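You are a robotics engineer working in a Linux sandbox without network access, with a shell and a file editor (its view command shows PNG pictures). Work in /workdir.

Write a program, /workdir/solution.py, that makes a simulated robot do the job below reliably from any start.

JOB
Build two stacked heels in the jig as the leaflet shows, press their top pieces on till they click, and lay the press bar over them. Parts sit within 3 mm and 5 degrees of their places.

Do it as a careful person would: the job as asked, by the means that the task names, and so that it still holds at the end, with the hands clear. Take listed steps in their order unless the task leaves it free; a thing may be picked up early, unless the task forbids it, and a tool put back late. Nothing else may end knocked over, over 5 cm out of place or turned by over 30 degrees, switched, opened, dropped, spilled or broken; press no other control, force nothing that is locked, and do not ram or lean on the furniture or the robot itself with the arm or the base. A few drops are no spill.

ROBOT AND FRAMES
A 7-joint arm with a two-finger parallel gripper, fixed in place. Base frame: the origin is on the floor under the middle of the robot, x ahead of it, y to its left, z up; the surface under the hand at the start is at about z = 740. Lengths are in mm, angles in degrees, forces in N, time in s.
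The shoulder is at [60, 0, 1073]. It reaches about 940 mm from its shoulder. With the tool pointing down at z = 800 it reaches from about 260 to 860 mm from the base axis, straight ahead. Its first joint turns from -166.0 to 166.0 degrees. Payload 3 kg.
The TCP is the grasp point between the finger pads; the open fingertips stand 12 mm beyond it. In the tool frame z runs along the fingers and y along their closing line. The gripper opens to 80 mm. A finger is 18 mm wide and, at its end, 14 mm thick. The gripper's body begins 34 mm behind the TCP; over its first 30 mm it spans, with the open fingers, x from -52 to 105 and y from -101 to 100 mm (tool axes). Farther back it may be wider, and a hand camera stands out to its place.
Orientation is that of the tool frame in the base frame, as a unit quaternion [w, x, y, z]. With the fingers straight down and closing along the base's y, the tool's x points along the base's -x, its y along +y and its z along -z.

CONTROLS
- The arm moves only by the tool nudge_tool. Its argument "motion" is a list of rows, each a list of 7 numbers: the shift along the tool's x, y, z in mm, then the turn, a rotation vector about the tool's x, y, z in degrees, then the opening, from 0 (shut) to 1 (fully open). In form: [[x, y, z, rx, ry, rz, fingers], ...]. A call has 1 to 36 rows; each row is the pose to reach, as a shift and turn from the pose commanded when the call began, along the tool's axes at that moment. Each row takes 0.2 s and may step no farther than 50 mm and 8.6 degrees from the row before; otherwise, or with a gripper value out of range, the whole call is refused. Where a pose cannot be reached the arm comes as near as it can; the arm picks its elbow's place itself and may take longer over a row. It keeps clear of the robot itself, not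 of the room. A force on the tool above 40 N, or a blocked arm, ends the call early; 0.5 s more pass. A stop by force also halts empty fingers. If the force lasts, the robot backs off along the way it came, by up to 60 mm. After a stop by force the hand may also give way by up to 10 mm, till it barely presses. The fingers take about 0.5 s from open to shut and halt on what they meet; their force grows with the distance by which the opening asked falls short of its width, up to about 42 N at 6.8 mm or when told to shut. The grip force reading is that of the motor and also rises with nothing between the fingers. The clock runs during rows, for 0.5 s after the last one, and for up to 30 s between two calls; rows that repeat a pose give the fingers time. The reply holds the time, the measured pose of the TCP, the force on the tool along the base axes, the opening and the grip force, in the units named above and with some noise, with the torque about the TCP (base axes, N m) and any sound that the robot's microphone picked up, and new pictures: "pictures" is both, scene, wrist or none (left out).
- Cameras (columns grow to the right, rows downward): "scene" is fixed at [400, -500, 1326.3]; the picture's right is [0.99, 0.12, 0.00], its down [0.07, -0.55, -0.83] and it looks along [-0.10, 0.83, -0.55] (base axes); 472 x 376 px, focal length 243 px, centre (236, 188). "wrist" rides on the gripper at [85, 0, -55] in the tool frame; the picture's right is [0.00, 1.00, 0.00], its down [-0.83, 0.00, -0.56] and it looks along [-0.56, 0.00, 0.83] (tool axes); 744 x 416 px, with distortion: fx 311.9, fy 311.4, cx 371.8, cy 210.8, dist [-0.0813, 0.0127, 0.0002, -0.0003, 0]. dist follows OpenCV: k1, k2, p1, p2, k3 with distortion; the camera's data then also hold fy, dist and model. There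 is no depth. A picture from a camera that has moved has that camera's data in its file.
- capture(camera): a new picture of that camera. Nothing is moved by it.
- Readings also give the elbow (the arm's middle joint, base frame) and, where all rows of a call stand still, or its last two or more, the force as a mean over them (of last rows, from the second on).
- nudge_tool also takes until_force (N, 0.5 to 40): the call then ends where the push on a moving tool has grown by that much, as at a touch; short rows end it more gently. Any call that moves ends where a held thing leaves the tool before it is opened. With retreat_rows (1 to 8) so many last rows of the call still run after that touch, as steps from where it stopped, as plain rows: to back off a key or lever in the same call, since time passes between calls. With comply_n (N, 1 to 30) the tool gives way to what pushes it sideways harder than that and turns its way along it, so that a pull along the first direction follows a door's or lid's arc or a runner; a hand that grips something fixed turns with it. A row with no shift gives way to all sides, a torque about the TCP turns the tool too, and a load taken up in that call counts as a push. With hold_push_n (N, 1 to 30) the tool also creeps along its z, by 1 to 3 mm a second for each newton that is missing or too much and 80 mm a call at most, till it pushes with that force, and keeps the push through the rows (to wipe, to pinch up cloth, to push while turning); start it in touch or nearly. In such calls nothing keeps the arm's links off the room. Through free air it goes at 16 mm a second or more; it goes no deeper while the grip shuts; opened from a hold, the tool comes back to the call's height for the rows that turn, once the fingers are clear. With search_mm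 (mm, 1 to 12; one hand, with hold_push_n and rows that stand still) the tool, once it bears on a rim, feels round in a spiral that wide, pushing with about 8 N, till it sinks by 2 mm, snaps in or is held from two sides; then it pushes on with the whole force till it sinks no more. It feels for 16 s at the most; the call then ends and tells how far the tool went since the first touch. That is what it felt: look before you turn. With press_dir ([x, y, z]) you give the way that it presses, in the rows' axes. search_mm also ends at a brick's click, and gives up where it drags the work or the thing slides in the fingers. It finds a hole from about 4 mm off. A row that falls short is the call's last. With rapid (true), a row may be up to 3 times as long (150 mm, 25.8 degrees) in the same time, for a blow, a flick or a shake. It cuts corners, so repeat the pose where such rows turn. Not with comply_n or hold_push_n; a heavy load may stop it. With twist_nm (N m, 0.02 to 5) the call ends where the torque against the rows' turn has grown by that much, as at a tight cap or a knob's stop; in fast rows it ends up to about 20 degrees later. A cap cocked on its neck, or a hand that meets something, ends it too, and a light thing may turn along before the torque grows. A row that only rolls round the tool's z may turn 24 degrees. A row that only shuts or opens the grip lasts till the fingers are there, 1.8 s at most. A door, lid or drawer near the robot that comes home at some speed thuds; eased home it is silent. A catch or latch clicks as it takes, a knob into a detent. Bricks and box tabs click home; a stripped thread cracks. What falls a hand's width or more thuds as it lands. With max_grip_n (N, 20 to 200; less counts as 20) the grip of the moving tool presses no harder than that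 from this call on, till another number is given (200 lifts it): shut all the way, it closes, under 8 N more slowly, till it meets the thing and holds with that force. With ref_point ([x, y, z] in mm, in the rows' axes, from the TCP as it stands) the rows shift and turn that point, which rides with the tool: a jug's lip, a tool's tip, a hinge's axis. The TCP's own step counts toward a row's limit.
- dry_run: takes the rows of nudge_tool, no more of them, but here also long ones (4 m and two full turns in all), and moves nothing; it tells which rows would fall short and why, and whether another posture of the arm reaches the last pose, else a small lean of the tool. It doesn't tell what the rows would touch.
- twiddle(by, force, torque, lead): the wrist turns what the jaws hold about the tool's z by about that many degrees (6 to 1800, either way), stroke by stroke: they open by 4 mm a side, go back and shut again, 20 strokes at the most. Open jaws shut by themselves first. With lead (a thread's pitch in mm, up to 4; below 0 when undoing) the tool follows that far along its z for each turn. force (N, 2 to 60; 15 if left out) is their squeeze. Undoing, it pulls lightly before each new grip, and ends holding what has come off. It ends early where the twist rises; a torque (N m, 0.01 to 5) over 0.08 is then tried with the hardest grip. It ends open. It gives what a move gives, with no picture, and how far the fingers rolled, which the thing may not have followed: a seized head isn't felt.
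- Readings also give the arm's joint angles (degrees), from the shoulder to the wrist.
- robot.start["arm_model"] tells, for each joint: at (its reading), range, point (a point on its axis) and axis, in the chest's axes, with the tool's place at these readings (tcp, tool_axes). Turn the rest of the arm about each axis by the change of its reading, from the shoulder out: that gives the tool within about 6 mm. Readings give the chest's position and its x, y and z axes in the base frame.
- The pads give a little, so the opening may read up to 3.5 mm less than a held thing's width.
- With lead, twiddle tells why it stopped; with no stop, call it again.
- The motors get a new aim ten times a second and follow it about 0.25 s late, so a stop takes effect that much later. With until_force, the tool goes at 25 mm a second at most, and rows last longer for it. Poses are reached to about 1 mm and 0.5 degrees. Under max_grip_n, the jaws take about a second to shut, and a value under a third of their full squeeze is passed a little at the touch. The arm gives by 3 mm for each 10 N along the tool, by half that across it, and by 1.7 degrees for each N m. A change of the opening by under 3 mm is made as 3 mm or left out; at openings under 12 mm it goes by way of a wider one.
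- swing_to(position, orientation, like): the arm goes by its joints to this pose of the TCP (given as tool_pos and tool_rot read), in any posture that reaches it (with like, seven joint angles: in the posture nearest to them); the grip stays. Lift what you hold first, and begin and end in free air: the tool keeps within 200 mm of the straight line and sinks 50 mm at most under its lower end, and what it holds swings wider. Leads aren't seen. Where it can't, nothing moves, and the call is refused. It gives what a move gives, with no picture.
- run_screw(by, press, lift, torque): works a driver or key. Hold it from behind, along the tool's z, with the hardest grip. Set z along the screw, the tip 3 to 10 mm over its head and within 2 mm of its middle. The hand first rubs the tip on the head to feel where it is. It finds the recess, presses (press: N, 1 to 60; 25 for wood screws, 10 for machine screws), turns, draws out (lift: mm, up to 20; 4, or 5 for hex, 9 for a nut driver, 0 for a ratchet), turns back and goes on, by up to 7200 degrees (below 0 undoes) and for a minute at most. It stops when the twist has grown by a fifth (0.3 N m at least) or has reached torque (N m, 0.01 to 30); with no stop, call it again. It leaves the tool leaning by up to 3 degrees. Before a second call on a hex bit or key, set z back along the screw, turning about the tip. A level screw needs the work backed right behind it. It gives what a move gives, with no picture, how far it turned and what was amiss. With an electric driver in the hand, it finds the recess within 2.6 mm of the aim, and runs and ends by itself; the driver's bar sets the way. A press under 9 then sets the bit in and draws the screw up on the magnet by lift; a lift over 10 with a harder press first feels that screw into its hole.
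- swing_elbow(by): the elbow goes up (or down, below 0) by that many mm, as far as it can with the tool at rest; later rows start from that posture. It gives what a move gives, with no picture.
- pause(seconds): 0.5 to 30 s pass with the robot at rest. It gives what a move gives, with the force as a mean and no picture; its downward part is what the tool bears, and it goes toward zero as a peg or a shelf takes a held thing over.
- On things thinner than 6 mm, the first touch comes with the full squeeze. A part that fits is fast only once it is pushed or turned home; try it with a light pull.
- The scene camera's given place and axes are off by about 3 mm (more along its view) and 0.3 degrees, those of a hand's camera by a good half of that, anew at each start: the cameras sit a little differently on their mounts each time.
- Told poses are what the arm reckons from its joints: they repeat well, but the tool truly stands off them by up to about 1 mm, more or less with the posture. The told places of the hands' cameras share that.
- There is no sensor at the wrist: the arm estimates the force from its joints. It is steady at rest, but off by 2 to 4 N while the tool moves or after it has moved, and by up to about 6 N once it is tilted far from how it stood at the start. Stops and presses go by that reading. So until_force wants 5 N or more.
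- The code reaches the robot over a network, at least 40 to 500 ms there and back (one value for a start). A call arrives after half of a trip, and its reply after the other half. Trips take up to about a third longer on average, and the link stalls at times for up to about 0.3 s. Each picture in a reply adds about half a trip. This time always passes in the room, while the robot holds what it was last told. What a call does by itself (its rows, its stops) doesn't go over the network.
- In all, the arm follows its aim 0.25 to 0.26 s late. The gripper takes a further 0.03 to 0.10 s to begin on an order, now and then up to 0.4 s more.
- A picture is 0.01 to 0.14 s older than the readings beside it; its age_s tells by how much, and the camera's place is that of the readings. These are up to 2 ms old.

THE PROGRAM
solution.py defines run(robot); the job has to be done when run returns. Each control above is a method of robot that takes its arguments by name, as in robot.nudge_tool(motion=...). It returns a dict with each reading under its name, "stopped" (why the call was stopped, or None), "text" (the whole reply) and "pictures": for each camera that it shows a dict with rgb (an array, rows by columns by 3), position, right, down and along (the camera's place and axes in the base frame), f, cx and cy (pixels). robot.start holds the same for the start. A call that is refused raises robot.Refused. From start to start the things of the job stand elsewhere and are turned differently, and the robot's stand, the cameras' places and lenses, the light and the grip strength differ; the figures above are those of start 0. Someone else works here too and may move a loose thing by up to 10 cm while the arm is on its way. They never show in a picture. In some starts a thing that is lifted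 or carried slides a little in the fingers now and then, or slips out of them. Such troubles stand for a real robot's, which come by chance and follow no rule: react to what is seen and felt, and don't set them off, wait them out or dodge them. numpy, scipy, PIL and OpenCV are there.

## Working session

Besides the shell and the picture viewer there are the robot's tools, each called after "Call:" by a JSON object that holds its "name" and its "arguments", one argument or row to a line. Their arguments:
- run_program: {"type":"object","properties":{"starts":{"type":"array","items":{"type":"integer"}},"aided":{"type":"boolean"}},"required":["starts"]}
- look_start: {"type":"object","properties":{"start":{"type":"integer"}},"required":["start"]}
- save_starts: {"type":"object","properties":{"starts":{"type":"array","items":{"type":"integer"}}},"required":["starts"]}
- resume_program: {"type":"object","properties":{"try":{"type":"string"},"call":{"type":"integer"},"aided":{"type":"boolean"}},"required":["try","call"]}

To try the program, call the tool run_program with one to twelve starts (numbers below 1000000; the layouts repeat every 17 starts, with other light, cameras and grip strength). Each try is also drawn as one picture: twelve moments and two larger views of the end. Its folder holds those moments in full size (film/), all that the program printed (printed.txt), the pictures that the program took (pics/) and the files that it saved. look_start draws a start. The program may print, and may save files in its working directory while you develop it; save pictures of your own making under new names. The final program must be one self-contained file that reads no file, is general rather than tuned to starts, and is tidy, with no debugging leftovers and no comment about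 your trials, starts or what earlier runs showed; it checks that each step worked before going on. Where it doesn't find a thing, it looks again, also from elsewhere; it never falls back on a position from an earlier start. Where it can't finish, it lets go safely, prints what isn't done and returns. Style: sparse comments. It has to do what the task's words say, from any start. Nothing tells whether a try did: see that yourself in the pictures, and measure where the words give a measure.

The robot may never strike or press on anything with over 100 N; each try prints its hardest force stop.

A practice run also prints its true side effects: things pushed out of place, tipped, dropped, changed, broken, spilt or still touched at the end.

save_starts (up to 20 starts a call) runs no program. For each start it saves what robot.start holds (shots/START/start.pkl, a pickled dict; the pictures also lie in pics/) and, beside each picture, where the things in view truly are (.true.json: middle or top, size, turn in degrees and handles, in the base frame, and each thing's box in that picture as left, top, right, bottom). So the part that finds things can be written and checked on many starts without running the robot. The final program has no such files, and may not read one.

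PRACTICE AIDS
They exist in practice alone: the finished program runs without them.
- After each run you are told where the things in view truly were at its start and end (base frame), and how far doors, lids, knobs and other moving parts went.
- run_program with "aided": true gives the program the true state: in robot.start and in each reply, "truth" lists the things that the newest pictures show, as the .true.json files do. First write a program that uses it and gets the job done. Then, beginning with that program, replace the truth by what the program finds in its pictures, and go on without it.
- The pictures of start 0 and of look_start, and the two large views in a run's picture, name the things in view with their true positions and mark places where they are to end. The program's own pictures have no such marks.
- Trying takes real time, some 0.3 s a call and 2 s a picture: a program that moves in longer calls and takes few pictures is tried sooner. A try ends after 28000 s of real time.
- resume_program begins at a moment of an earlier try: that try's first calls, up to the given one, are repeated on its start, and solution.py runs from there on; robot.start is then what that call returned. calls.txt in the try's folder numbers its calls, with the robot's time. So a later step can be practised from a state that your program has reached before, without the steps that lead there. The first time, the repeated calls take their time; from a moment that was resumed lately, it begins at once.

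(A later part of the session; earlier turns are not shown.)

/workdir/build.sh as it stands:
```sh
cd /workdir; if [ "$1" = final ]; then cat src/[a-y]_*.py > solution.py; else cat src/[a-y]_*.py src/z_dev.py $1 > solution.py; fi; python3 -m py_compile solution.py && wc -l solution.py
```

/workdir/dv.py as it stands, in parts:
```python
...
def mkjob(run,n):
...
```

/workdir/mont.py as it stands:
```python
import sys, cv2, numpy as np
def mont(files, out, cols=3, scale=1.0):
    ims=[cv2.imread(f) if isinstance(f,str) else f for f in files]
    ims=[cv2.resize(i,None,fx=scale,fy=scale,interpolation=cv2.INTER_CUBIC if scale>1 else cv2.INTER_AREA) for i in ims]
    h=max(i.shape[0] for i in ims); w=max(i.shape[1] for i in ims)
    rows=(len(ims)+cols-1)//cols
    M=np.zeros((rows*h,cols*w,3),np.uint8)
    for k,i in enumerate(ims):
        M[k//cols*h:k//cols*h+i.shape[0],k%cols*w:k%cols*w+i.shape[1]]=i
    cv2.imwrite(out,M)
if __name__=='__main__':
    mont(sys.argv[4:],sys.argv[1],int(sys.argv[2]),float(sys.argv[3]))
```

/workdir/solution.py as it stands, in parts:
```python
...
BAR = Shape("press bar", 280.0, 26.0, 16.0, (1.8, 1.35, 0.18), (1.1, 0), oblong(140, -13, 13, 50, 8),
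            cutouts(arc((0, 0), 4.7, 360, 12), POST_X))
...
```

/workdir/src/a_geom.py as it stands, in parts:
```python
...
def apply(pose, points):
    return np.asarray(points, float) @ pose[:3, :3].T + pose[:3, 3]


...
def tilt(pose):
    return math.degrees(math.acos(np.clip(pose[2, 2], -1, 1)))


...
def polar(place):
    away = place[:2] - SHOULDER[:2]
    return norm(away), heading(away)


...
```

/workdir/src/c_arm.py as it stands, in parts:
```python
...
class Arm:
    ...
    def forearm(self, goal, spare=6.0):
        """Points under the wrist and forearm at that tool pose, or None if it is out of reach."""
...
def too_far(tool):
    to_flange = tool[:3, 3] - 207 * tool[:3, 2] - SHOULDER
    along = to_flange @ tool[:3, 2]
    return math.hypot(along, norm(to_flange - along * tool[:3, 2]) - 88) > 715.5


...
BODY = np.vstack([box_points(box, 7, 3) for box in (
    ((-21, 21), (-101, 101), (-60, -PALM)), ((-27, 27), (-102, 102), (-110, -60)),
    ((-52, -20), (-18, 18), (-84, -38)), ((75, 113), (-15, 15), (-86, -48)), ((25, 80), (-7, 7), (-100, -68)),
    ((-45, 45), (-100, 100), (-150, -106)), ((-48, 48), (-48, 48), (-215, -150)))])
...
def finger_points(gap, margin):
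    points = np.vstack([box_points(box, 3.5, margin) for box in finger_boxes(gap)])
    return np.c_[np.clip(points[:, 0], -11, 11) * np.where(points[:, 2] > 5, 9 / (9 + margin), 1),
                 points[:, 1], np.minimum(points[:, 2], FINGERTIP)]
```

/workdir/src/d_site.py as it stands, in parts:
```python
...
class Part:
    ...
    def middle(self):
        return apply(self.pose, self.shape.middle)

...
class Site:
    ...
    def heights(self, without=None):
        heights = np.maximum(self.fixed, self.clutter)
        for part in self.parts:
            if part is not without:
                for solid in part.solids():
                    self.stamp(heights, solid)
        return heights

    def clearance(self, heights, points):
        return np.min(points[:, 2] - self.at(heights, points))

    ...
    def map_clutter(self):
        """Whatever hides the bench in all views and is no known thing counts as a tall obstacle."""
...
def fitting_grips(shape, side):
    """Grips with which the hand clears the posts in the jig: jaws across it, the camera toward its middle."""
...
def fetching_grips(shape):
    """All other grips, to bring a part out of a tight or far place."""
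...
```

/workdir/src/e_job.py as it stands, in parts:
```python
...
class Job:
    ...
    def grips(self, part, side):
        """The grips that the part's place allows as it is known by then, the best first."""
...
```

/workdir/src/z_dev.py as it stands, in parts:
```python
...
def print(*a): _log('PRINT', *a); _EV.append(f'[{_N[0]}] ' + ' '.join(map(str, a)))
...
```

```bash
cd /workdir && cat src/e_job.py
```

```text
# ---------------------------------------------------------------- the job

class Job:
    def __init__(self, robot):
        self.arm, self.site = Arm(robot), None
        self.part = self.grip = self.in_hand = None
        self.steps = [(shape, side) for shape in LAYERS for side in (-1, 1)] + [(BAR, 0)]

    # moving about

    def travel(self, goal):
        """Moves to the pose, or to above it, clear of the obstacles."""
        arm = self.arm
        path = [arm.pose, *sweep(arm.pose, goal)]
        if self.site:
            heights = cv2.dilate(self.site.heights(self.part), disc(13))
            path = self.carrying_route(goal, heights) if self.part else self.raised(path, heights)
        if not arm.move(*path, step=45):
            raise Trouble("the arm was stopped on its way")

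    def raised(self, path, heights, margin=12.0):
        points = [BODY, finger_points(self.arm.gap, 0), finger_points(max(self.arm.gap, self.arm.opening), 0)]
        points = np.vstack(points + ([apply(self.in_hand, self.part.shape.filled)] if self.part else []))
        needs = [pose[2, 3] + max(0, margin - self.site.clearance(heights, apply(pose, points))) for pose in path]
        ramp = -40.0 * abs(np.arange(-6, 7))
        needs = ndimage.grey_dilation(ndimage.maximum_filter1d(needs, 3), structure=ramp, mode="nearest")
        return [at_height(pose, z) for pose, z in zip(path, needs)]

    def carrying_route(self, goal, heights):
        """A short way on which the part stays low and over bare bench."""
        start, bench = self.arm.pose, self.site.bench
        low = min(start[2, 3], goal[2, 3])

        def route(via):
            path = sweep(start, via) + sweep(via, goal)
            return self.raised([start, *[within_reach(at_height(pose, low)) for pose in path[:-1]], goal], heights)

        def risk(path):
            feet = np.array([apply(pose @ self.in_hand, self.part.shape.filled) for pose in path])
            weights = 1 + (feet[..., 2].min(1) - bench) / 30 * (1 + 2 * (self.site.at(heights, feet).max(1) > bench + 1))
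            return weights[1:] @ norm(np.diff(feet.mean(1), axis=0), axis=1)

        vias = [shift(*step) @ goal for step in corners(range(-180, 181, 60), range(-180, 181, 60))]
        vias = [via for via in vias if 340 < polar(via[:3, 3])[0] < 770 and -112 < twist(via) < 200]
        return min(map(route, vias + [goal]), key=risk)

    def rise(self, height, step=25.0):
        return self.arm.move(shift(z=height) @ self.arm.pose, step=step)

    def sink(self, z, step, force):
        """Goes straight down to that height or to a touch; returns what is left of the way."""
        self.arm.move(at_height(self.arm.pose, z), step=step, until_force=force)
        return self.arm.pose[2, 3] - z

    def view_from(self, radius, azimuth, height):
        self.arm.opening = FULL_GAP
        self.travel(hand(around(radius, azimuth, BENCH + height), azimuth, -18))
        return self.arm.look()

    # finding things

    def locate_jig(self):
        arm = self.arm
        first = polar(arm.pose[:3, 3])[1]
        for swing in (0, 35, -35, 70, -70, 110, -110):
            fit = find_jig(self.view_from(540, float(np.clip(first + swing, -140, 140)), 330))
            if fit:
                break
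        else:
            raise Trouble("the jig was not found")
        radius, azimuth = polar(fit.middle)
        views = [self.view_from(min(radius + 10, 640), azimuth, 260)]
        jig = (find_jig(views[0]) or fit).pose
        for yaw, lean in ((180, 0), (180, -25), (90, 0), (15, -25), (15, 0)):
            self.travel(jig @ shift(y=10) @ turn(z=yaw) @ hand((-45 - 2.5 * lean, 0, 175), 0, lean))
            views.append(arm.look())
        arm.mount, jig = calibrate(views, jig)
        self.site = Site(level(jig[:3, 3], heading(jig[:, 0])))

    def survey(self, turned=0.0):
        middle = polar(self.site.jig[:3, 3])[1] + turned
        stations = [(430, swing, 300) for swing in (-15, -45)] + [(650, swing, 290) for swing in range(-50, 51, 20)]
        stations += [(430, swing, 300) for swing in (45, 15)]
        views = [self.view_from(radius, middle + swing, height) for radius, swing, height in stations]
        self.site.map_bench(views)
        self.site.observe(views)
        self.site.map_clutter()

    def choose_part(self, shape, side):
        site = self.site
        for turned in (10, -10):
            if site.missing(shape):
                self.survey(turned)
        site.map_clutter()
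        loose = [part for part in site.parts if part.shape is shape and not part.placed]
        if not loose:
            raise Trouble(f"no {shape.name} was found")
        return max(loose, key=lambda part: side * apply(inv(site.jig), part.middle)[0])

    def search_around(self, part, stations):
        site, (radius, azimuth) = self.site, polar(part.middle)
        views = [self.view_from(np.clip(radius, 420, 670) + out, azimuth + math.degrees(aside / radius), height)
                 for out, aside, height in stations]
        if part in site.observe(views):
            fit = Fit(views, part.shape, part.pose, (3, 3, 4, 6, 6, 3))
            if not site.lies_flat(fit.pose):
                site.update(part, fit)
            return True
        spans = [np.arange(-240, 241, 6) + value for value in part.middle[:2]]
        space = np.stack(np.meshgrid(*spans, site.bench + np.arange(9, 112, 6)), -1)
        for fit in find_strays(views, part.shape, space):
            if not (site.behind_leaflet(fit.middle)
                    or any(norm(other.middle - fit.middle) < 6 for other in site.parts if other is not part)):
                site.update(part, fit)
                return True
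        return False

    def search(self, part):
        if not (self.search_around(part, ((-20, -80, 210), (-90, 0, 210), (-10, 80, 210)))
                or self.search_around(part, ((-70, 130, 290), (20, 0, 290), (-70, -130, 290)))):
            self.survey(5)
        if part.lost:
            raise Trouble(f"the {part.shape.name} is not to be seen")

    # taking a part

    def allows(self, tool, opening, heights, spare=6.0):
        site = self.site
        if (too_far(tool) or site.clearance(heights, apply(tool, finger_points(opening, 0.7))) < 0.8
                or site.clearance(heights, apply(tool, BODY)) < 0):
            return False
        forearm = self.arm.forearm(tool, spare)
        return forearm is not None and site.clearance(heights, forearm) > 0

    def grips(self, part, side):
        """The grips that the part's place allows as it is known by then, the best first."""
        grips = fetching_grips(part.shape) + (fitting_grips(part.shape, side) if tilt(part.pose) < 3 else [])
        heights = self.site.heights(part)
        for grip in sorted(grips, key=lambda grip: grip.cost + awkwardness(part.pose @ grip.tool)):
            while self.allows(part.pose @ grip.tool, grip.opening, heights):
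                yield grip
                heights = self.site.heights(part)

    def approach(self, part, side):
        """Hovers over the part till a fresh look confirms a grip."""
        arm, site, shape = self.arm, self.site, part.shape
        for grip in itertools.islice(self.grips(part, side), 6):
            arm.opening, planned = max(grip.opening, 60), part.pose
            tool = planned @ grip.tool
            self.travel(shift(z=170) @ tool @ shift(x=65) if shape is BAR else shift(z=75) @ tool)
            arm.raise_elbow()
            view = arm.look()
            if site.lies_flat(planned):
                there = part in site.observe([view])
            else:
                there = False
            if not there:
                fit = Fit([view], shape, planned, (1, 1, 0.3, 0.5, 0.5, 1))
                if fit.support < 0.45 or not has_colour(view, shape, fit.pose):
                    raise Trouble(f"the {shape.name} is not where it was")
                site.update(part, fit)
            change = between(planned, part.pose)
            if norm(change[:3]) > 12 or norm(change[3:]) > 8:
                return None
            if self.allows(part.pose @ grip.tool, grip.opening, site.heights(part)):
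                return grip
        raise Trouble(f"the hand cannot get at the {shape.name}")

    def take(self, part, grip):
        arm, tool = self.arm, part.pose @ grip.tool
        up = np.array([0, 0, 1]) - tool[2, 1] * tool[:3, 1]
        near = shift(*14 * up) @ tool
        arm.move(at_height(near, arm.pose[2, 3]), opening=grip.opening, settle=2)
        if arm.move(near, step=5, until_force=10):
            arm.move(shift(*11 * up) @ tool, tool, step=2.5, until_force=8)
        error = between(tool, arm.pose)
        if norm(error[:3]) > 3:
            raise Trouble(f"the hand met something on its way to the {part.shape.name}")
        arm.jaws(max(grip.width - 12, 0))
        if not -3 < arm.gap - grip.width < 3:
            arm.jaws(grip.opening)
            raise Trouble(f"the jaws missed the {part.shape.name}")
        self.part, self.grip = part, grip
        self.in_hand = inv(grip.tool @ offset(error * [1, 0, 1, 0, 1, 0]))
        self.rise(20, 10)
        self.check_hold()

    def holds(self):
        return self.arm.gap > self.arm.opening + 2.5

    def check_hold(self):
        """Looks how the part sits in the fingers."""
        shape, view = self.part.shape, self.arm.look()
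        if not self.holds():
            raise Trouble(f"the {shape.name} slipped out of the fingers")
        expected = view.tool @ self.in_hand
        best = Fit([view], shape, expected, (1, 0.5, 0.5, 0.5, 0.7, 1.5))
        if best.support < 0.9 or norm(best.change[:3]) > 1:
            for depth in (0, 2.5, 5):
                guess = match(view, shape, shift(z=-depth) @ expected, 0 if shape is BAR else 12, range(-12, 13, 3), 1.0)
                for _ in range(2):
                    fit = Fit([view], shape, guess, (2, 1, 2, 1, 2, 3), (7, 4, 2.5, 1.5))
                    guess = fit.pose
                if fit.support > best.support + 0.03:
                    best = fit
        if best.support < 0.5:
            raise Trouble(f"the {shape.name} has shifted in the fingers")
        self.in_hand = inv(view.tool) @ best.pose

    def let_go(self, pose):
        self.arm.jaws(min(self.grip.opening, self.grip.width + 9))
        self.part.pose, self.part = pose, None

    # setting it down again

    def parking_place(self, side):
        site, part = self.site, self.part
        roomy = cv2.dilate(site.heights(part), disc(13))
        here = self.arm.pose @ self.in_hand
        final = fitting_grips(part.shape, side)[0]
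        options = corners(range(-400, 401, 20), range(-400, 401, 20), range(-90, 91, 15))
        for x, y, yaw in sorted(options, key=lambda option: norm(option[:2]) + abs(option[2])):
            pose = level((here[0, 3] + x, here[1, 3] + y, site.bench), heading(here[:, 0]) + yaw)
            foot = apply(pose, part.shape.filled)
            if (330 < polar(pose[:3, 3])[0] < 755 and site.at(site.free, foot).all() and site.clearance(roomy, foot) > -1
                    and self.allows(pose @ final.tool, final.opening, roomy, 16)
                    and self.allows(pose @ self.grip.tool, self.grip.opening, roomy)):
                return pose
        raise Trouble(f"there is no room to set the {part.shape.name} down")

    def park(self, side):
        arm, place = self.arm, self.parking_place(side)
        tool = place @ inv(self.in_hand)
        self.travel(shift(z=20) @ tool)
        if arm.move(shift(z=6) @ tool, step=5, until_force=8):
            self.sink(tool[2, 3] - 1.5, 1, 5)
        self.let_go(place)
        self.rise(45)

    # fitting it

    def line_up(self, pose):
        """Brings the held part to the pose, correcting till what has to fit is not off sideways."""
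        arm, shape = self.arm, self.part.shape
        marks, within = {SEAT: (SEAT.solid, 0.5), BAR: (BAR.solid, 1.0)}.get(shape, (corners((-PIN_X, PIN_X), (0,), (0,)), 0.7))
        for _ in range(4):
            if not arm.move(pose @ inv(self.in_hand), step=4, settle=1, until_force=8):
                break
            if norm((apply(arm.pose @ self.in_hand, marks) - apply(pose, marks))[:, :2], axis=1).max() < within:
                break

    def engage(self, home, entry):
        """Starts the part into its pocket or onto its pins, feeling about if it is blocked."""
        shape = self.part.shape
        self.travel(shift(z=entry + 14) @ home @ inv(self.in_hand))
        for x, y in PROBES.get(shape, ((0, 0), (0, 0), (1.5, 0), (-1.5, 0), (0, 1.2), (0, -1.2))):
            self.check_hold()
            slide = between(inv(self.grip.tool), self.in_hand)
            if norm(slide[:3]) > 7 or norm(slide[3:5]) > 5:
                raise Trouble(f"the {shape.name} has slid too far in the fingers")
            self.line_up(home @ shift(x, y, entry + 2))
            end = (home @ inv(self.in_hand))[2, 3]
            self.sink(end + max(entry - 9, -2), 1, 8)
            if self.holds() and self.arm.pose[2, 3] < end + max(entry - 5, entry / 2):
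                return end
            self.rise(12, 5)
        raise Trouble(f"the {shape.name} does not go in")

    def insert(self, side):
        arm, site, part = self.arm, self.site, self.part
        shape, home = part.shape, site.home(part.shape, side)
        tips = site.bench + {SEAT: PLATE_TOP, BAR: POST_TOP}.get(shape, BASE_TOP + PIN_TOP)
        end = self.engage(home, tips - home[2, 3])
        if shape is TOP:
            self.sink(end - 14, 0.7, 30)
        else:
            # the palm has to stay above the pins, so the lowest lift slides the last of its way by itself
            lowest = max(end - 2, tips + 1.5 - PALM)
            if arm.pose[2, 3] > lowest + 6:
                self.sink(lowest + 5, 3, 12)
            if self.sink(lowest, 1, 6) > 3.5:
                self.sink(lowest, 1, 16)
        self.let_go(home)
        arm.move(at_height(arm.pose, max(home[2, 3] + 70, site.bench + 125)), step=15)
        arm.move(arm.pose @ shift(x=-15), opening=FULL_GAP, settle=2)
        view = arm.look()
        fit = Fit([view], shape, home, (1.5, 1.5, 1, 1, 1, 3))
        if fit.support < 0.45 or not has_colour(view, shape, fit.pose) or not sits_at(fit.pose, home):
            raise Trouble(f"the {shape.name} is not seen in its place")

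    def press(self, home):
        """Presses on a top piece with the shut fingertips."""
        arm = self.arm
        arm.opening = 0
        yaw = heading(arm.pose[:, 1]) - 90
        self.travel(hand(apply(home, (0, 0, TOP.thick + FINGERTIP + 25)), yaw))
        self.sink(home[2, 3] + TOP.thick + FINGERTIP + 4, 4, 10)
        self.sink(home[2, 3] + TOP.thick - 2, 0.7, 36)
        self.rise(45)

    def recover(self, part, side):
        """Gets the hand free and empty after a step that failed."""
        arm = self.arm
        part.lost = True
        if self.part:
            arm.jaws(arm.opening)
            if self.holds():
                return self.park(side)
            here = arm.pose @ self.in_hand
            self.let_go(level((*here[:2, 3], self.site.bench), heading(here[:, 0])))
        self.rise(max(20, self.site.bench + 100 - arm.pose[2, 3]), 15)

    def fit_part(self, shape, side):
        part, home = self.choose_part(shape, side), self.site.home(shape, side)
        clicks, trouble = self.arm.clicks, None
        for _ in range(12):
            try:
                if trouble:
                    self.recover(part, side)
                    self.search(part)
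                    trouble = None
                if sits_at(part.pose, home):
                    break
                grip = self.approach(part, side)
                if grip:
                    self.take(part, grip)
                    (self.insert if grip.final else self.park)(side)
            except Trouble as caught:
                trouble = caught
        else:
            raise trouble or Trouble(f"the {shape.name} could not be fitted")
        part.pose, part.placed = home, True
        for _ in range(2):
            if shape is TOP and self.arm.clicks == clicks:
                self.press(home)
        if shape is TOP and self.arm.clicks == clicks:
            raise Trouble("the top piece did not click")

    def run(self):
        self.locate_jig()
        self.survey()
        while self.steps:
            self.fit_part(*self.steps[0])
            del self.steps[0]
        self.rise(80)


def run(robot):
    job = Job(robot)
    try:
        job.run()
    except Trouble as trouble:
        print(trouble)
```

```bash
cd /workdir && cat src/z_dev.py dv.py sv.py lg.sh; ls runs 2>/dev/null | tail -30
```

```text
# ======== DEV ========
import pickle as _pk, time as _tm, traceback as _tb, builtins as _bi
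np.set_printoptions(precision=2, suppress=True, linewidth=220)
_LOG = open('log.txt', 'w'); _N = [0]; _EV = []; _JOB = []; _CUR = [SEAT]
def _log(*a): _bi.print(*a, file=_LOG, flush=True)
def print(*a): _log('PRINT', *a); _EV.append(f'[{_N[0]}] ' + ' '.join(map(str, a)))
def _p(T): return np.r_[T[:3, 3], heading(T[:, 0]), tilt(T)]
class _Proxy:
    def __init__(s, r): s._r = r; s.start = r.start; s.Refused = r.Refused
    def __getattr__(s, name):
        def f(**kw):
            _N[0] += 1
            r = getattr(s._r, name)(**kw)
            m = kw.get('motion')
            known = ('clock', 'tool_', 'contact_force', 'mean force', 'moment', 'finger_gap', 'grasp_force', 'joint', 'elbow', 'chest', 'stops so far', 'pictures')
            extra = ' | '.join(l[:150] for l in r['text'].split('\n') if not l.startswith(known))
            extra = extra.replace('the force on the tool changed by as much as was asked', 'TOUCH').split('; the commanded pose')[0] + (' CLICK' if 'click' in r['text'] else '') + (' THUD' if 'thud' in r['text'] else '')
            _log(f' {_N[0]} t={r.get("clock")}', name if not m else f'{len(m)}x{np.round(m[-1], 1).tolist()}', {k: v for k, v in kw.items() if k != 'motion'} or '', '->', r.get('tool_pos'), 'F', r.get('contact_force'), 'g', r.get('finger_gap'), 'q', [int(x) for x in r.get('joint angles', [])], extra)
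            if r.get('truth') and r['pictures'] and _JOB[0].site:
                for t in r['truth']:
                    c = np.array(t.get('centre', (0, 0, 0)))
                    if c[2] > 750 and t['name'] != 'leaflet' and norm(c[:2] - _JOB[0].arm.pose[:2, 3]) < 60 and t['foot_top_z'][0] > 741 and abs(t['size'][0] - _CUR[0].width) < 1.5: _log('      truth', t['name'], t['size'][0], apply(inv(_JOB[0].site.jig), c), 'yaw', wrap(t['yaw'] - heading(_JOB[0].site.jig[:, 0])).__round__(1), 'tilt', t['tilt'], t['foot_top_z'])
            if 'left the tool' in r['text']: print('SLIP', _JOB[0].part.shape.name, apply(inv(_JOB[0].site.jig), r['tool_pos']).round())
            for k, pic in r['pictures'].items():
                j = _JOB[0]
                _pk.dump({'pic': {**pic, 'rgb': cv2.imencode('.png', pic['rgb'])[1]}, 'last': {k: v for k, v in r.items() if k != 'pictures'}, 'mount': j.arm.mount, 'jig': j.site.jig if j.site else None,
                          'parts': [(p.shape.name, p.pose, p.placed) for p in j.site.parts] if j.site else [], 'held': (j.part.shape.name, j.in_hand) if j.part else None}, open(f'v{_N[0]:04d}{k[0]}.pkl', 'wb'))
            return r
        return f
def _wrap(cls, name, after=None, before=None):
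    f = getattr(cls, name)
    def g(self, *a, **k):
        if before: _log(name.upper(), before(self, *a, **k))
        t = _tm.time()
        try: r = f(self, *a, **k)
        except Trouble as e:
            if not hasattr(e, 'logged'): e.logged = 1; print('trouble:', e)
            raise
        if after: _log(name.upper() + ' =', after(self, r, *a), f'({_tm.time() - t:.1f}s)')
        return r
    setattr(cls, name, g)
_fi = Fit.__init__
def _fit(self, view, shape, guess, *a, **k):
    _fi(self, view, shape, guess, *a, **k)
    who = _tb.extract_stack(limit=2)[0].name
    if who not in ('find_parts', 'calibrate', 'find_strays', 'best_fit') and (who != 'check_hold' or len(a) < 2 or self.support > .6): _log('   fit', who, shape.name, 'chg', self.change, f'sup {self.support:.2f} seen {self.seen:.2f}')
Fit.__init__ = _fit
def _gs(r): return r and ('cost', round(r.cost, 1), 'w', round(r.width, 1), r.tool[:3, 3], round(heading(r.tool[:, 1]) - 90), 'lean', round(180 - tilt(r.tool)))
def _pj(T): return _p(inv(_JOB[0].site.jig) @ T).round().astype(int).tolist()
_wrap(Job, 'fit_part', before=lambda s, sh, side: (_CUR.insert(0, sh), sh.name, side)[1:])
_wrap(Job, 'locate_jig', after=lambda s, r: (_p(s.site.jig), between(np.eye(4), s.arm.mount)))
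_wrap(Job, 'survey', after=lambda s, r, *a: ('; '.join(f'{p.shape.name} {p.middle[:2].round()} {heading(p.pose[:, 0]):.0f}' for p in s.site.parts), len(s.site.parts) == 15 or print('SURVEY has', len(s.site.parts)), s.site.leaflet is None and print('NO LEAFLET'),
    cv2.imwrite('map.png', np.dstack([np.clip((s.site.heights() - s.site.bench) * 4, 0, 255), np.clip(s.site.heights() - s.site.bench, 0, 255), s.site.free * 60])[100:1150, 450:][::-1].astype(np.uint8))))
_wrap(Job, 'approach', after=lambda s, r, part, *a: (part.shape.name, _p(part.pose), _gs(r)))
_wrap(Job, 'search', after=lambda s, r, part: s.site.lies_flat(part.pose) or print('stray', _pj(part.pose)))
for _n in ('take', 'insert', 'park', 'recover'): _wrap(Job, _n)
_wrap(Job, 'press', before=lambda *a: print('PRESS'))
_wrap(Job, 'parking_place', after=lambda s, r, *a: _p(r))
_ch = Job.check_hold
def _chk(s):
    a = s.in_hand; _ch(s); d = between(a, s.in_hand)
    if norm(d[:3]) > 1.5 or norm(d[3:5]) > 2: print('slide', s.part.shape.name[:4], d.round().astype(int).tolist())
Job.check_hold = _chk
_rs = Job.rise
def _rise(s, *a):
    if a == (12, 5): print('blocked', s.part.shape.name[:4])
    return _rs(s, *a)
Job.rise = _rise
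_ji = Job.__init__
def _job(self, r): _JOB.append(self); _ji(self, r)
Job.__init__ = _job
_run = run
def run(robot):
    t = _tm.process_time()
    try: _run(_Proxy(robot))
    except Exception: print(_tb.format_exc()[-900:])
    _bi.print(' '.join(_EV).replace('trouble: the ', '!').replace(', ', ',')[:1200], f'clicks {_JOB[0].arm.clicks} cpu {_tm.process_time() - t:.0f}s')
import glob,pickle,time,sys,os
from mont import mont
for f in sorted(glob.glob('/workdir/src/[a-y]_*.py')): exec(compile(open(f).read(),f,'exec'))
np.set_printoptions(precision=2,suppress=True,linewidth=200)
def toolof(r):
    T=shift(*r['tool_pos']);q=r['tool_rot'];T[:3,:3]=Rotation.from_quat([*q[1:],q[0]]).as_matrix();return T
def draw(view,fits,S=2,im=None):
    im=cv2.resize(view.image[...,::-1].clip(0,255).astype(np.uint8),None,fx=S,fy=S,interpolation=cv2.INTER_CUBIC)
    for sh,T in fits:
        for u in view.project(apply(T,view.edges(sh,T)[:,:3])): cv2.circle(im,tuple(int(x) for x in np.round(((u+.5)*S-.5)*16)),20,(255,0,255),-1,cv2.LINE_AA,4)
    return im
SZ={58:SEAT,55:LIFTS[0],52:LIFTS[1],48:LIFTS[2],44:LIFTS[3],41:LIFTS[4],38:TOP,280:BAR}
BY={k.name:k for k in KINDS+[PLATE]}
def lv(run,n):
    d=pickle.load(open(glob.glob(f'/workdir/runs/{run}/v{n:04d}w.pkl')[0],'rb'));d['pic']['rgb']=cv2.imdecode(d['pic']['rgb'],1)
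    return View(d['pic'],toolof(d['last']),d['last']['finger_gap'],d['mount']),d
def nums(run): return sorted(int(os.path.basename(f)[1:5]) for f in glob.glob(f'/workdir/runs/{run}/v*w.pkl'))
def rn(r): return os.path.basename(sorted(glob.glob(f'/workdir/runs/{r}'))[0])
def mkjob(run,n):
    n=[k for k in nums(run) if k>=n][0]
    class R: start=pickle.load(open('/workdir/shots/0/start.pkl','rb')) if os.path.exists('/workdir/shots/0') else pickle.load(open(glob.glob('/workdir/shots/*/start.pkl')[0],'rb'))
    j=Job(R); v,d=lv(run,n); j.site=Site(d['jig']); j.arm.mount=d['mount']; j.arm.pose=v.tool
    vs=[x[0] for x in (lv(run,k) for k in nums(run)[:22]) if x[1]['jig'] is not None][:10]
    j.site.map_bench(vs); j.site.observe(vs); j.site.map_clutter(); j.first=j.site.parts; j.site.parts=[]
    for nm,T,pl in d['parts']:
        p=Part(BY[nm]); p.pose=T; p.range=200; p.placed=pl; j.site.parts.append(p)
    return j
from dv import *
import sys
ims=[]
for n in map(int,sys.argv[2:]):
    v,d=lv(os.path.basename(glob.glob('runs/'+sys.argv[1]+'*')[0]),n)
    fs=[(BY[nm],T) for nm,T,pl in d['parts'] if not d['held'] or pl]
    if d['held']: fs.append((BY[d['held'][0]],v.tool@d['held'][1]))
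    ims.append(draw(v,fs,1))
mont(ims,'m1.png',2,1)
# lg.sh run from to : compact log
awk -v a=$2 -v b=$3 '/^ [0-9]+ t=/{n=$1} n>=a && n<=b' runs/$1*/log.txt | sed -e 's/ q \[[^]]*\]//' -e "s/{'pictures': 'wrist'}/PIC/" -e "s/{'until_force': \([0-9.]*\)}/uf\1/" -e 's/-0\.0\b/0/g' -e 's/\.0\b//g' -e 's/, / /g' -e 's/  */ /g' -e 's/ t=[0-9.]*//' -e 's/stopped in row/row/' -e 's/array//g' | cut -c1-210
002_start3
003_start3
004_start0
005_start0
006_start18
006_start21
006_start24
006_start26
006_start28
006_start29
006_start31
006_start33
007_start3
008_start6
009_start6
010_start6
011_start6
012_start0
012_start14
012_start6
013_start0
013_start1
013_start2
013_start3
013_start4
013_start5
013_start7
013_start8
014_start3
014_start7
```

```bash
cd /workdir && cat > t2.py <<'E'
from dv import *
import collections
def why(j,part,side=1):
    site=j.site; heights=site.heights(part); C=collections.Counter(); best=[]
    for g in fetching_grips(part.shape)+fitting_grips(part.shape,side):
        tool=part.pose@g.tool
        if too_far(tool): C['far']+=1; continue
        cf=site.clearance(heights, apply(tool, finger_points(g.opening, 0.7)))
        if cf<0.8: C['finger']+=1; best.append((cf,round(180-tilt(tool)),round(g.cost))); continue
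        if site.clearance(heights, apply(tool, BODY))<0: C['body']+=1; continue
        f=j.arm.forearm(tool)
        if f is None: C['ik']+=1; continue
        if site.clearance(heights,f)<=0: C['forearm']+=1; continue
        C['ok']+=1
    print(part.shape.name,part.middle.round(),polar(part.middle)[0].round(),part.pose[2,3]-site.bench,dict(C),sorted(best)[-2:])
if __name__=='__main__':
  for run in ('013_start0','013_start1','013_start5','013_start8'):
    j=mkjob(run,40); j.site.parts=j.first
    print(run)
    cv2.imwrite(f'map_{run}.png', np.dstack([np.clip((j.site.heights() - j.site.bench) * 4, 0, 255), np.clip(j.site.heights() - j.site.bench, 0, 255), j.site.free * 60])[100:1150, 450:][::-1].astype(np.uint8))
    for p in j.first:
        if next(j.grips(p,1),None) is None: why(j,p)
E
time python3 t2.py
```

```text
013_start0
013_start1
013_start5
013_start8
real	0m25.793s
user	0m25.349s
sys	0m0.571s
```

```bash
cd /workdir && cat t1.py; ls -la src solution.py; cat >> t2.py <<'E'
        elif polar(p.middle)[0]>810 or p.shape is BAR: why(j,p); g=next(j.grips(p,1)); print('    ',g.cost,g.tool[:3,3],180-tilt(g.tool))
E
python3 t2.py
```

```text
from dv import *
import sys
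ims=[]
for n in map(int,sys.argv[2:]):
    v,d=lv(os.path.basename(glob.glob('runs/'+sys.argv[1]+'*')[0]),n)
    fs=[(BY[nm],T) for nm,T,pl in d['parts'] if not d['held'] or pl]
    if d['held']: fs.append((BY[d['held'][0]],v.tool@d['held'][1]))
    ims.append(draw(v,fs,1))
mont(ims,'m1.png',2,1)
-rw-r--r-- 1 agent agent 59451 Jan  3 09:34 solution.py

src:
total 80
drwxr-xr-x 2 agent agent  4096 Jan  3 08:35 .
drwxr-xr-x 8 agent agent  4096 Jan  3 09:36 ..
-rw-r--r-- 1 agent agent  7030 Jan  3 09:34 a_geom.py
-rw-r--r-- 1 agent agent 13608 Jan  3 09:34 b_vision.py
-rw-r--r-- 1 agent agent  6165 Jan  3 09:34 c_arm.py
-rw-r--r-- 1 agent agent 10513 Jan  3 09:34 d_site.py
-rw-r--r-- 1 agent agent 16597 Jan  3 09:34 e_job.py
-rw-r--r-- 1 agent agent  5538 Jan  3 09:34 z_dev.py
013_start0
red lift [849. 318. 750.] 851.0 -0.0013328653832331838 {'far': 1106, 'body': 151, 'ok': 28, 'forearm': 69, 'ik': 8} []
     111.0 [ 0.    6.95 16.  ] 21.99999999999997
press bar [612. 480. 757.] 732.0 -0.009695330149270376 {'finger': 1468, 'far': 40, 'body': 23, 'ok': 2, 'forearm': 1} [(np.float64(-0.6138584042574848), 8, 236), (np.float64(-0.6138584042574848), 8, 236)]
     250.5 [120.    0.   27.9] 37.0
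013_start1
tan lift [687. 617. 749.] 879.0 0.002027876050078703 {'far': 1282, 'body': 40, 'ok': 5, 'ik': 23, 'forearm': 12} []
     133.5 [ 0.   8.7 16.5] 37.0
press bar [720. 263. 756.] 710.0 -0.007542600870010574 {'ik': 161, 'ok': 848, 'far': 124, 'body': 364, 'forearm': 37} []
     0 [ 0.  0. 14.] 0.0
013_start5
brown lift [370. 780. 750.] 839.0 -0.00305560950596373 {'far': 1042, 'ok': 111, 'body': 145, 'ik': 24, 'forearm': 40} []
     111.0 [ 0.   5.4 16. ] 21.99999999999997
green lift [869. 172. 750.] 827.0 -0.0006828145845929612 {'far': 922, 'ok': 159, 'body': 167, 'ik': 92, 'forearm': 22} []
     108.0 [ 0.    3.45 15.52] 16.0
top piece [768. 406. 751.] 816.0 -0.001376258558934751 {'far': 892, 'body': 231, 'ok': 129, 'ik': 86, 'forearm': 24} []
     108.0 [ 0.   -3.85 15.52] 16.0
press bar [562. 470. 757.] 688.0 -0.011021720751500652 {'finger': 1202, 'ok': 129, 'body': 179, 'ik': 6, 'forearm': 18} [(np.float64(0.6818014407621149), 41, 180), (np.float64(0.6818014407621149), 41, 180)]
     172.0 [ 0.   0.  24.9] 0.0
013_start8
green lift [ 768. -510.  749.] 873.0 -0.0015955392690329973 {'far': 1230, 'body': 66, 'ok': 23, 'ik': 27, 'forearm': 16} []
     116.0 [ 0.    3.45 16.45] 32.0
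press bar [ 685. -171.  756.] 648.0 -0.00946208315599506 {'finger': 1226, 'body': 173, 'ok': 119, 'forearm': 14, 'far': 2} [(np.float64(-8.614641288804705), 41, 196), (np.float64(-8.614641288804705), 41, 196)]
     172.0 [ 0.   0.  24.9] 0.0
```

```bash
cd /workdir && rm -f map_*.png && sh build.sh
```

```text
1225 solution.py
```

Call:
{"name": "run_program", "arguments": {
  "starts": [0,1,5,8],
  "aided": true
}}

```text
start 0: the program ran to its end; ended at 592 s after 339 calls; force stops 0; side effects: none; picture: runs/015_start0/film.png
truly, at the start (base frame, mm): heel seat middle [352.0, 509.0, 773.0], turned -132.0 degrees; heel lift middle [134.0, 492.0, 744.0], turned -42.0 degrees; heel lift middle [403.0, 721.0, 744.0], turned -55.0 degrees; heel lift middle [407.0, 576.0, 744.0], turned 34.0 degrees; heel lift middle [155.0, 633.0, 744.0], turned -61.0 degrees; heel lift middle [258.0, 558.0, 744.0], turned -90.0 degrees; heel seat middle [705.0, 274.0, 773.0], turned 99.0 degrees; heel lift middle [421.0, 366.0, 744.0], turned -64.0 degrees; heel lift middle [855.0, 70.0, 744.0], turned 0.0 degrees; heel lift middle [850.0, 319.0, 744.0], turned 22.0 degrees; heel lift middle [817.0, 201.0, 744.0], turned 118.0 degrees; heel lift middle [627.0, 87.0, 744.0], turned -19.0 degrees; press bar middle [613.0, 481.0, 748.0], turned -44.0 degrees; top piece middle [226.0, 446.0, 745.0], turned -127.0 degrees; top piece middle [549.0, 258.0, 745.0], turned -175.0 degrees
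truly, at the end (base frame, mm): heel seat middle [523.0, 464.0, 785.0], turned -45.0 degrees; heel lift middle [522.0, 463.0, 770.0], turned -46.0 degrees; heel lift middle [520.0, 462.0, 779.0], turned -45.0 degrees; heel lift middle [519.0, 461.0, 788.0], turned -45.0 degrees; heel lift middle [155.0, 633.0, 744.0], turned -61.0 degrees; heel lift middle [258.0, 558.0, 744.0], turned -90.0 degrees; heel seat middle [604.0, 381.0, 785.0], turned -45.0 degrees; heel lift middle [603.0, 380.0, 770.0], turned -45.0 degrees; heel lift middle [602.0, 378.0, 779.0], turned -44.0 degrees; heel lift middle [850.0, 319.0, 744.0], turned 22.0 degrees; heel lift middle [817.0, 201.0, 744.0], turned 118.0 degrees; heel lift middle [627.0, 87.0, 744.0], turned -19.0 degrees; press bar middle [613.0, 481.0, 748.0], turned -44.0 degrees; top piece middle [226.0, 446.0, 745.0], turned -127.0 degrees; top piece middle [549.0, 258.0, 745.0], turned -175.0 degrees; leaflet middle [810.0, 635.0, 873.0], turned -55.0 degrees
[62] !heel seat has shifted in the fingers [82] SLIP heel seat [194.  25.  92.] [82] !arm was stopped on its way [138] slide brow [2,0,0,0,1,-1] [262] !hand cannot get at the red lift [269] !hand cannot get at the red lift [276] !hand cannot get at the red lift [283] !hand cannot get at the red lift [290] !hand cannot get at the red lift [297] !hand cannot get at the red lift [304] !hand cannot get at the red lift [311] !hand cannot get at the red lift [318] !hand cannot get at the red lift [325] !hand cannot get at the red lift [332] !hand cannot get at the red lift [339] !hand cannot get at the red lift [339] the hand cannot get at the red lift clicks 0 cpu 35s

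start 1: the program ran to its end; ended at 351 s after 187 calls; force stops 0; side effects: none; picture: runs/015_start1/film.png
truly, at the start (base frame, mm): heel seat middle [385.0, 713.0, 773.0], turned -28.0 degrees; heel lift middle [458.0, 572.0, 744.0], turned 126.0 degrees; heel lift middle [687.0, 618.0, 744.0], turned 59.0 degrees; heel lift middle [482.0, 296.0, 744.0], turned -59.0 degrees; heel lift middle [441.0, 453.0, 744.0], turned 16.0 degrees; heel lift middle [666.0, 493.0, 744.0], turned -78.0 degrees; heel seat middle [742.0, 63.0, 773.0], turned 32.0 degrees; heel lift middle [666.0, -74.0, 744.0], turned 139.0 degrees; heel lift middle [370.0, 53.0, 744.0], turned 162.0 degrees; heel lift middle [636.0, -284.0, 744.0], turned -32.0 degrees; heel lift middle [521.0, -7.0, 744.0], turned 96.0 degrees; heel lift middle [360.0, 174.0, 744.0], turned 86.0 degrees; press bar middle [720.0, 263.0, 748.0], turned -87.0 degrees; top piece middle [592.0, 483.0, 745.0], turned -28.0 degrees; top piece middle [520.0, -188.0, 745.0], turned 173.0 degrees
truly, at the end (base frame, mm): heel seat middle [597.0, 308.0, 785.0], turned -90.0 degrees; heel lift middle [595.0, 308.0, 770.0], turned -90.0 degrees; heel lift middle [687.0, 618.0, 744.0], turned 59.0 degrees; heel lift middle [482.0, 296.0, 744.0], turned -59.0 degrees; heel lift middle [441.0, 453.0, 744.0], turned 16.0 degrees; heel lift middle [666.0, 493.0, 744.0], turned -78.0 degrees; heel seat middle [597.0, 192.0, 785.0], turned -89.0 degrees; heel lift middle [595.0, 191.0, 770.0], turned -90.0 degrees; heel lift middle [370.0, 53.0, 744.0], turned 162.0 degrees; heel lift middle [360.0, 174.0, 744.0], turned 86.0 degrees; press bar middle [720.0, 263.0, 748.0], turned -87.0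 degrees; top piece middle [592.0, 483.0, 745.0], turned -28.0 degrees
[43] slide heel [-1,1,-1,1,0,-1] [110] !hand cannot get at the tan lift [117] !hand cannot get at the tan lift [124] !hand cannot get at the tan lift [131] !hand cannot get at the tan lift [138] !hand cannot get at the tan lift [145] !hand cannot get at the tan lift [152] !hand cannot get at the tan lift [159] !hand cannot get at the tan lift [166] !hand cannot get at the tan lift [173] !hand cannot get at the tan lift [180] !hand cannot get at the tan lift [187] !hand cannot get at the tan lift [187] the hand cannot get at the tan lift clicks 0 cpu 28s

start 5: the program ran to its end; ended at 734 s after 387 calls; force stops 0; side effects: none; picture: runs/015_start5/film.png
truly, at the start (base frame, mm): heel seat middle [348.0, 623.0, 773.0], turned -126.0 degrees; heel lift middle [370.0, 780.0, 744.0], turned 127.0 degrees; heel lift middle [167.0, 457.0, 744.0], turned -115.0 degrees; heel lift middle [665.0, 478.0, 744.0], turned -167.0 degrees; heel lift middle [43.0, 641.0, 744.0], turned -119.0 degrees; heel lift middle [250.0, 316.0, 744.0], turned 75.0 degrees; heel seat middle [355.0, 350.0, 773.0], turned -136.0 degrees; heel lift middle [862.0, 13.0, 744.0], turned -57.0 degrees; heel lift middle [788.0, 202.0, 744.0], turned -15.0 degrees; heel lift middle [499.0, 101.0, 744.0], turned 106.0 degrees; heel lift middle [431.0, 191.0, 744.0], turned -76.0 degrees; heel lift middle [870.0, 173.0, 744.0], turned 49.0 degrees; press bar middle [563.0, 470.0, 748.0], turned -45.0 degrees; top piece middle [523.0, 650.0, 745.0], turned -129.0 degrees; top piece middle [768.0, 407.0, 745.0], turned 139.0 degrees
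truly, at the end (base frame, mm): heel seat middle [487.0, 428.0, 785.0], turned -46.0 degrees; heel lift middle [486.0, 428.0, 770.0], turned -45.0 degrees; heel lift middle [484.0, 427.0, 779.0], turned -45.0 degrees; heel lift middle [483.0, 424.0, 788.0], turned -46.0 degrees; heel lift middle [482.0, 424.0, 797.0], turned -45.0 degrees; heel lift middle [481.0, 422.0, 806.0], turned -45.0 degrees; heel seat middle [570.0, 346.0, 785.0], turned -44.0 degrees; heel lift middle [569.0, 344.0, 770.0], turned -44.0 degrees; heel lift middle [567.0, 343.0, 779.0], turned -44.0 degrees; heel lift middle [566.0, 341.0, 788.0], turned -44.0 degrees; heel lift middle [565.0, 341.0, 797.0], turned -44.0 degrees; heel lift middle [870.0, 173.0, 744.0], turned 49.0 degrees; press bar middle [563.0, 470.0, 748.0], turned -45.0 degrees; top piece middle [523.0, 650.0, 745.0], turned -129.0 degrees; top piece middle [768.0, 407.0, 745.0], turned 139.0 degrees; leaflet middle [831.0, 570.0, 873.0], turned -37.0 degrees
[61] slide heel [-1,0,0,0,2,-1] [221] !jaws missed the cream lift [310] !hand cannot get at the green lift [317] !hand cannot get at the green lift [324] !hand cannot get at the green lift [331] !hand cannot get at the green lift [338] !hand cannot get at the green lift [345] !hand cannot get at the green lift [352] !hand cannot get at the green lift [359] !hand cannot get at the green lift [366] !hand cannot get at the green lift [373] !hand cannot get at the green lift [380] !hand cannot get at the green lift [387] !hand cannot get at the green lift [387] the hand cannot get at the green lift clicks 0 cpu 35s

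start 8: the program ran to its end; ended at 762 s after 393 calls; force stops 0; side effects: none; picture: runs/015_start8/film.png
truly, at the start (base frame, mm): heel seat middle [523.0, 384.0, 773.0], turned -107.0 degrees; heel lift middle [644.0, 152.0, 744.0], turned -179.0 degrees; heel lift middle [489.0, 243.0, 744.0], turned -85.0 degrees; heel lift middle [423.0, 90.0, 744.0], turned -148.0 degrees; heel lift middle [700.0, 270.0, 744.0], turned -96.0 degrees; heel lift middle [784.0, -62.0, 744.0], turned -72.0 degrees; heel seat middle [760.0, -323.0, 773.0], turned -137.0 degrees; heel lift middle [586.0, -328.0, 744.0], turned 102.0 degrees; heel lift middle [418.0, -585.0, 744.0], turned -95.0 degrees; heel lift middle [652.0, -469.0, 744.0], turned -164.0 degrees; heel lift middle [509.0, -561.0, 744.0], turned -154.0 degrees; heel lift middle [768.0, -510.0, 744.0], turned -23.0 degrees; press bar middle [684.0, -170.0, 748.0], turned -90.0 degrees; top piece middle [611.0, 62.0, 745.0], turned -81.0 degrees; top piece middle [574.0, -473.0, 745.0], turned -168.0 degrees
truly, at the end (base frame, mm): heel seat middle [597.0, -92.0, 785.0], turned -91.0 degrees; heel lift middle [596.0, -91.0, 770.0], turned -89.0 degrees; heel lift middle [594.0, -91.0, 779.0], turned -90.0 degrees; heel lift middle [593.0, -91.0, 788.0], turned -91.0 degrees; heel lift middle [591.0, -91.0, 797.0], turned -91.0 degrees; heel lift middle [589.0, -91.0, 806.0], turned -91.0 degrees; heel seat middle [597.0, -208.0, 785.0], turned -90.0 degrees; heel lift middle [596.0, -208.0, 770.0], turned -90.0 degrees; heel lift middle [594.0, -209.0, 779.0], turned -90.0 degrees; heel lift middle [592.0, -209.0, 788.0], turned -90.0 degrees; heel lift middle [590.0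, -208.0, 797.0], turned -89.0 degrees; heel lift middle [768.0, -510.0, 744.0], turned -23.0 degrees; press bar middle [684.0, -170.0, 748.0], turned -90.0 degrees; top piece middle [611.0, 62.0, 745.0], turned -81.0 degrees; top piece middle [574.0, -473.0, 745.0], turned -168.0 degrees; leaflet middle [943.0, -141.0, 873.0], turned -95.0 degrees
[78] slide brow [3,0,-1,0,1,0] [97] SLIP brown lift [201. -18.  36.] [97] !arm was stopped on its way [316] !hand cannot get at the green lift [323] !hand cannot get at the green lift [330] !hand cannot get at the green lift [337] !hand cannot get at the green lift [344] !hand cannot get at the green lift [351] !hand cannot get at the green lift [358] !hand cannot get at the green lift [365] !hand cannot get at the green lift [372] !hand cannot get at the green lift [379] !hand cannot get at the green lift [386] !hand cannot get at the green lift [393] !hand cannot get at the green lift [393] the hand cannot get at the green lift clicks 0 cpu 37s
```

```bash
cd /workdir && sh lg.sh 015_start5 306 318; cat > t3.py <<'E'
from t2 import *
j=mkjob('015_start5',312)
for p in j.site.parts:
    if not p.placed: why(j,p)
j.site.map_clutter()
for p in j.site.parts:
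    if not p.placed: why(j,p)
E
python3 t3.py
```

```text
 306 5x[0 0 4.2 0 0 0 0.4] uf6 -> [481.2 421.9 816.5] F [-0.9 -0.1 2.4] g 41.1 
 307 4x[0 0 0 0 0 0 0.6] -> [481.1 422 815.6] F [-0.5 0.3 1.4] g 51.3 
 308 4x[0.4 -0.5 -57.2 0 0 0 0.6] -> [481.6 421.9 872.6] F [-0.9 -0.7 0.4] g 51.3 
 309 3x[-15 0 0 0 0 0 1] -> [471.2 431.9 873.1] F [-0.6 -1.2 -0.2] g 79.9 
 310 1x[0 0 0 0 0 0 1] PIC -> [471.2 431.9 873.1] F [-0.7 -1.1 -0.2] g 79.9 
 truth heel lift 41 [-58.12 2.98 65.16] yaw 0.2 tilt 0 [802 811]
 fit insert green lift chg [-0.38 -0.01 -1.16 -0.18 0.18 -0.26] sup 0.74 seen 1.00
FIT_PART ('green lift' 1)
PRINT trouble: the hand cannot get at the green lift
 311 2x[0.2 -0.2 -20 0 0 0 1] -> [471.2 432.4 892.9] F [-0.7 0.4 -0.4] g 79.9 
 312 22x[421.6 76.5 -54.2 -20.8 10.3 125.7 1] -> [705.1 74.9 950.5] F [1.4 0.7 1.9] g 79.9 
 313 1x[0 0 0 0 0 0 1] PIC -> [705.1 74.4 950.2] F [1.4 0.7 1.2] g 79.9 
 314 4x[68.4 55.9 22.6 1.7 -0.2 -5.2 1] -> [626.8 122.2 950] F [-0.9 0.1 0.3] g 79.9 
 315 1x[0 0 0 0 0 0 1] PIC -> [626.7 121.9 949.9] F [-0.1 0.3 0.5] g 79.9 
 316 5x[-73.1 63.6 -24.4 1.3 0 -5.6 1] -> [689.7 199.8 950.5] F [1.6 0.8 1.1] g 79.9 
 317 1x[0 0 0 0 0 0 1] PIC -> [689.2 200 950.7] F [0.8 0.3 0.8] g 79.9 
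 fit search_around green lift chg [ 0.52 -0.09 -0.97 0.38 -0.31 0.36] sup 0.90 seen 0.96
SEARCH = True (8.5s)
PRINT trouble: the hand cannot get at the green lift
 318 2x[6.2 0.1 -19 0 0 0 1] -> [689.3 200.1 970.7] F [1.2 1.9 0.7] g 79.9 
green lift [868. 173. 750.] 827.0 -0.016238086600992574 {'far': 922, 'ok': 163, 'body': 138, 'ik': 92, 'forearm': 47} []
top piece [768. 406. 751.] 816.0 -0.0012809949816983135 {'far': 898, 'body': 229, 'ok': 122, 'ik': 89, 'forearm': 24} []
top piece [523. 649. 751.] 797.0 0.0002345823983205264 {'far': 902, 'ok': 171, 'forearm': 65, 'body': 221, 'ik': 3} []
press bar [563. 470. 757.] 688.0 -0.00848469785682937 {'finger': 1202, 'ok': 31, 'body': 290, 'ik': 7, 'forearm': 4} [(np.float64(0.5844725936185569), 41, 180), (np.float64(0.5844725936185569), 41, 180)]
green lift [868. 173. 750.] 827.0 -0.016238086600992574 {'far': 922, 'finger': 206, 'body': 234} [(np.float64(-87.1096581577043), 16, 122), (np.float64(-87.1096581577043), 16, 122)]
top piece [768. 406. 751.] 816.0 -0.0012809949816983135 {'far': 898, 'body': 430, 'ik': 2, 'ok': 26, 'forearm': 6} []
top piece [523. 649. 751.] 797.0 0.0002345823983205264 {'far': 902, 'ok': 35, 'forearm': 135, 'body': 287, 'ik': 3} []
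press bar [563. 470. 757.] 688.0 -0.00848469785682937 {'finger': 1202, 'ok': 9, 'body': 319, 'ik': 3, 'forearm': 1} [(np.float64(0.5844725936185569), 41, 180), (np.float64(0.5844725936185569), 41, 180)]
```

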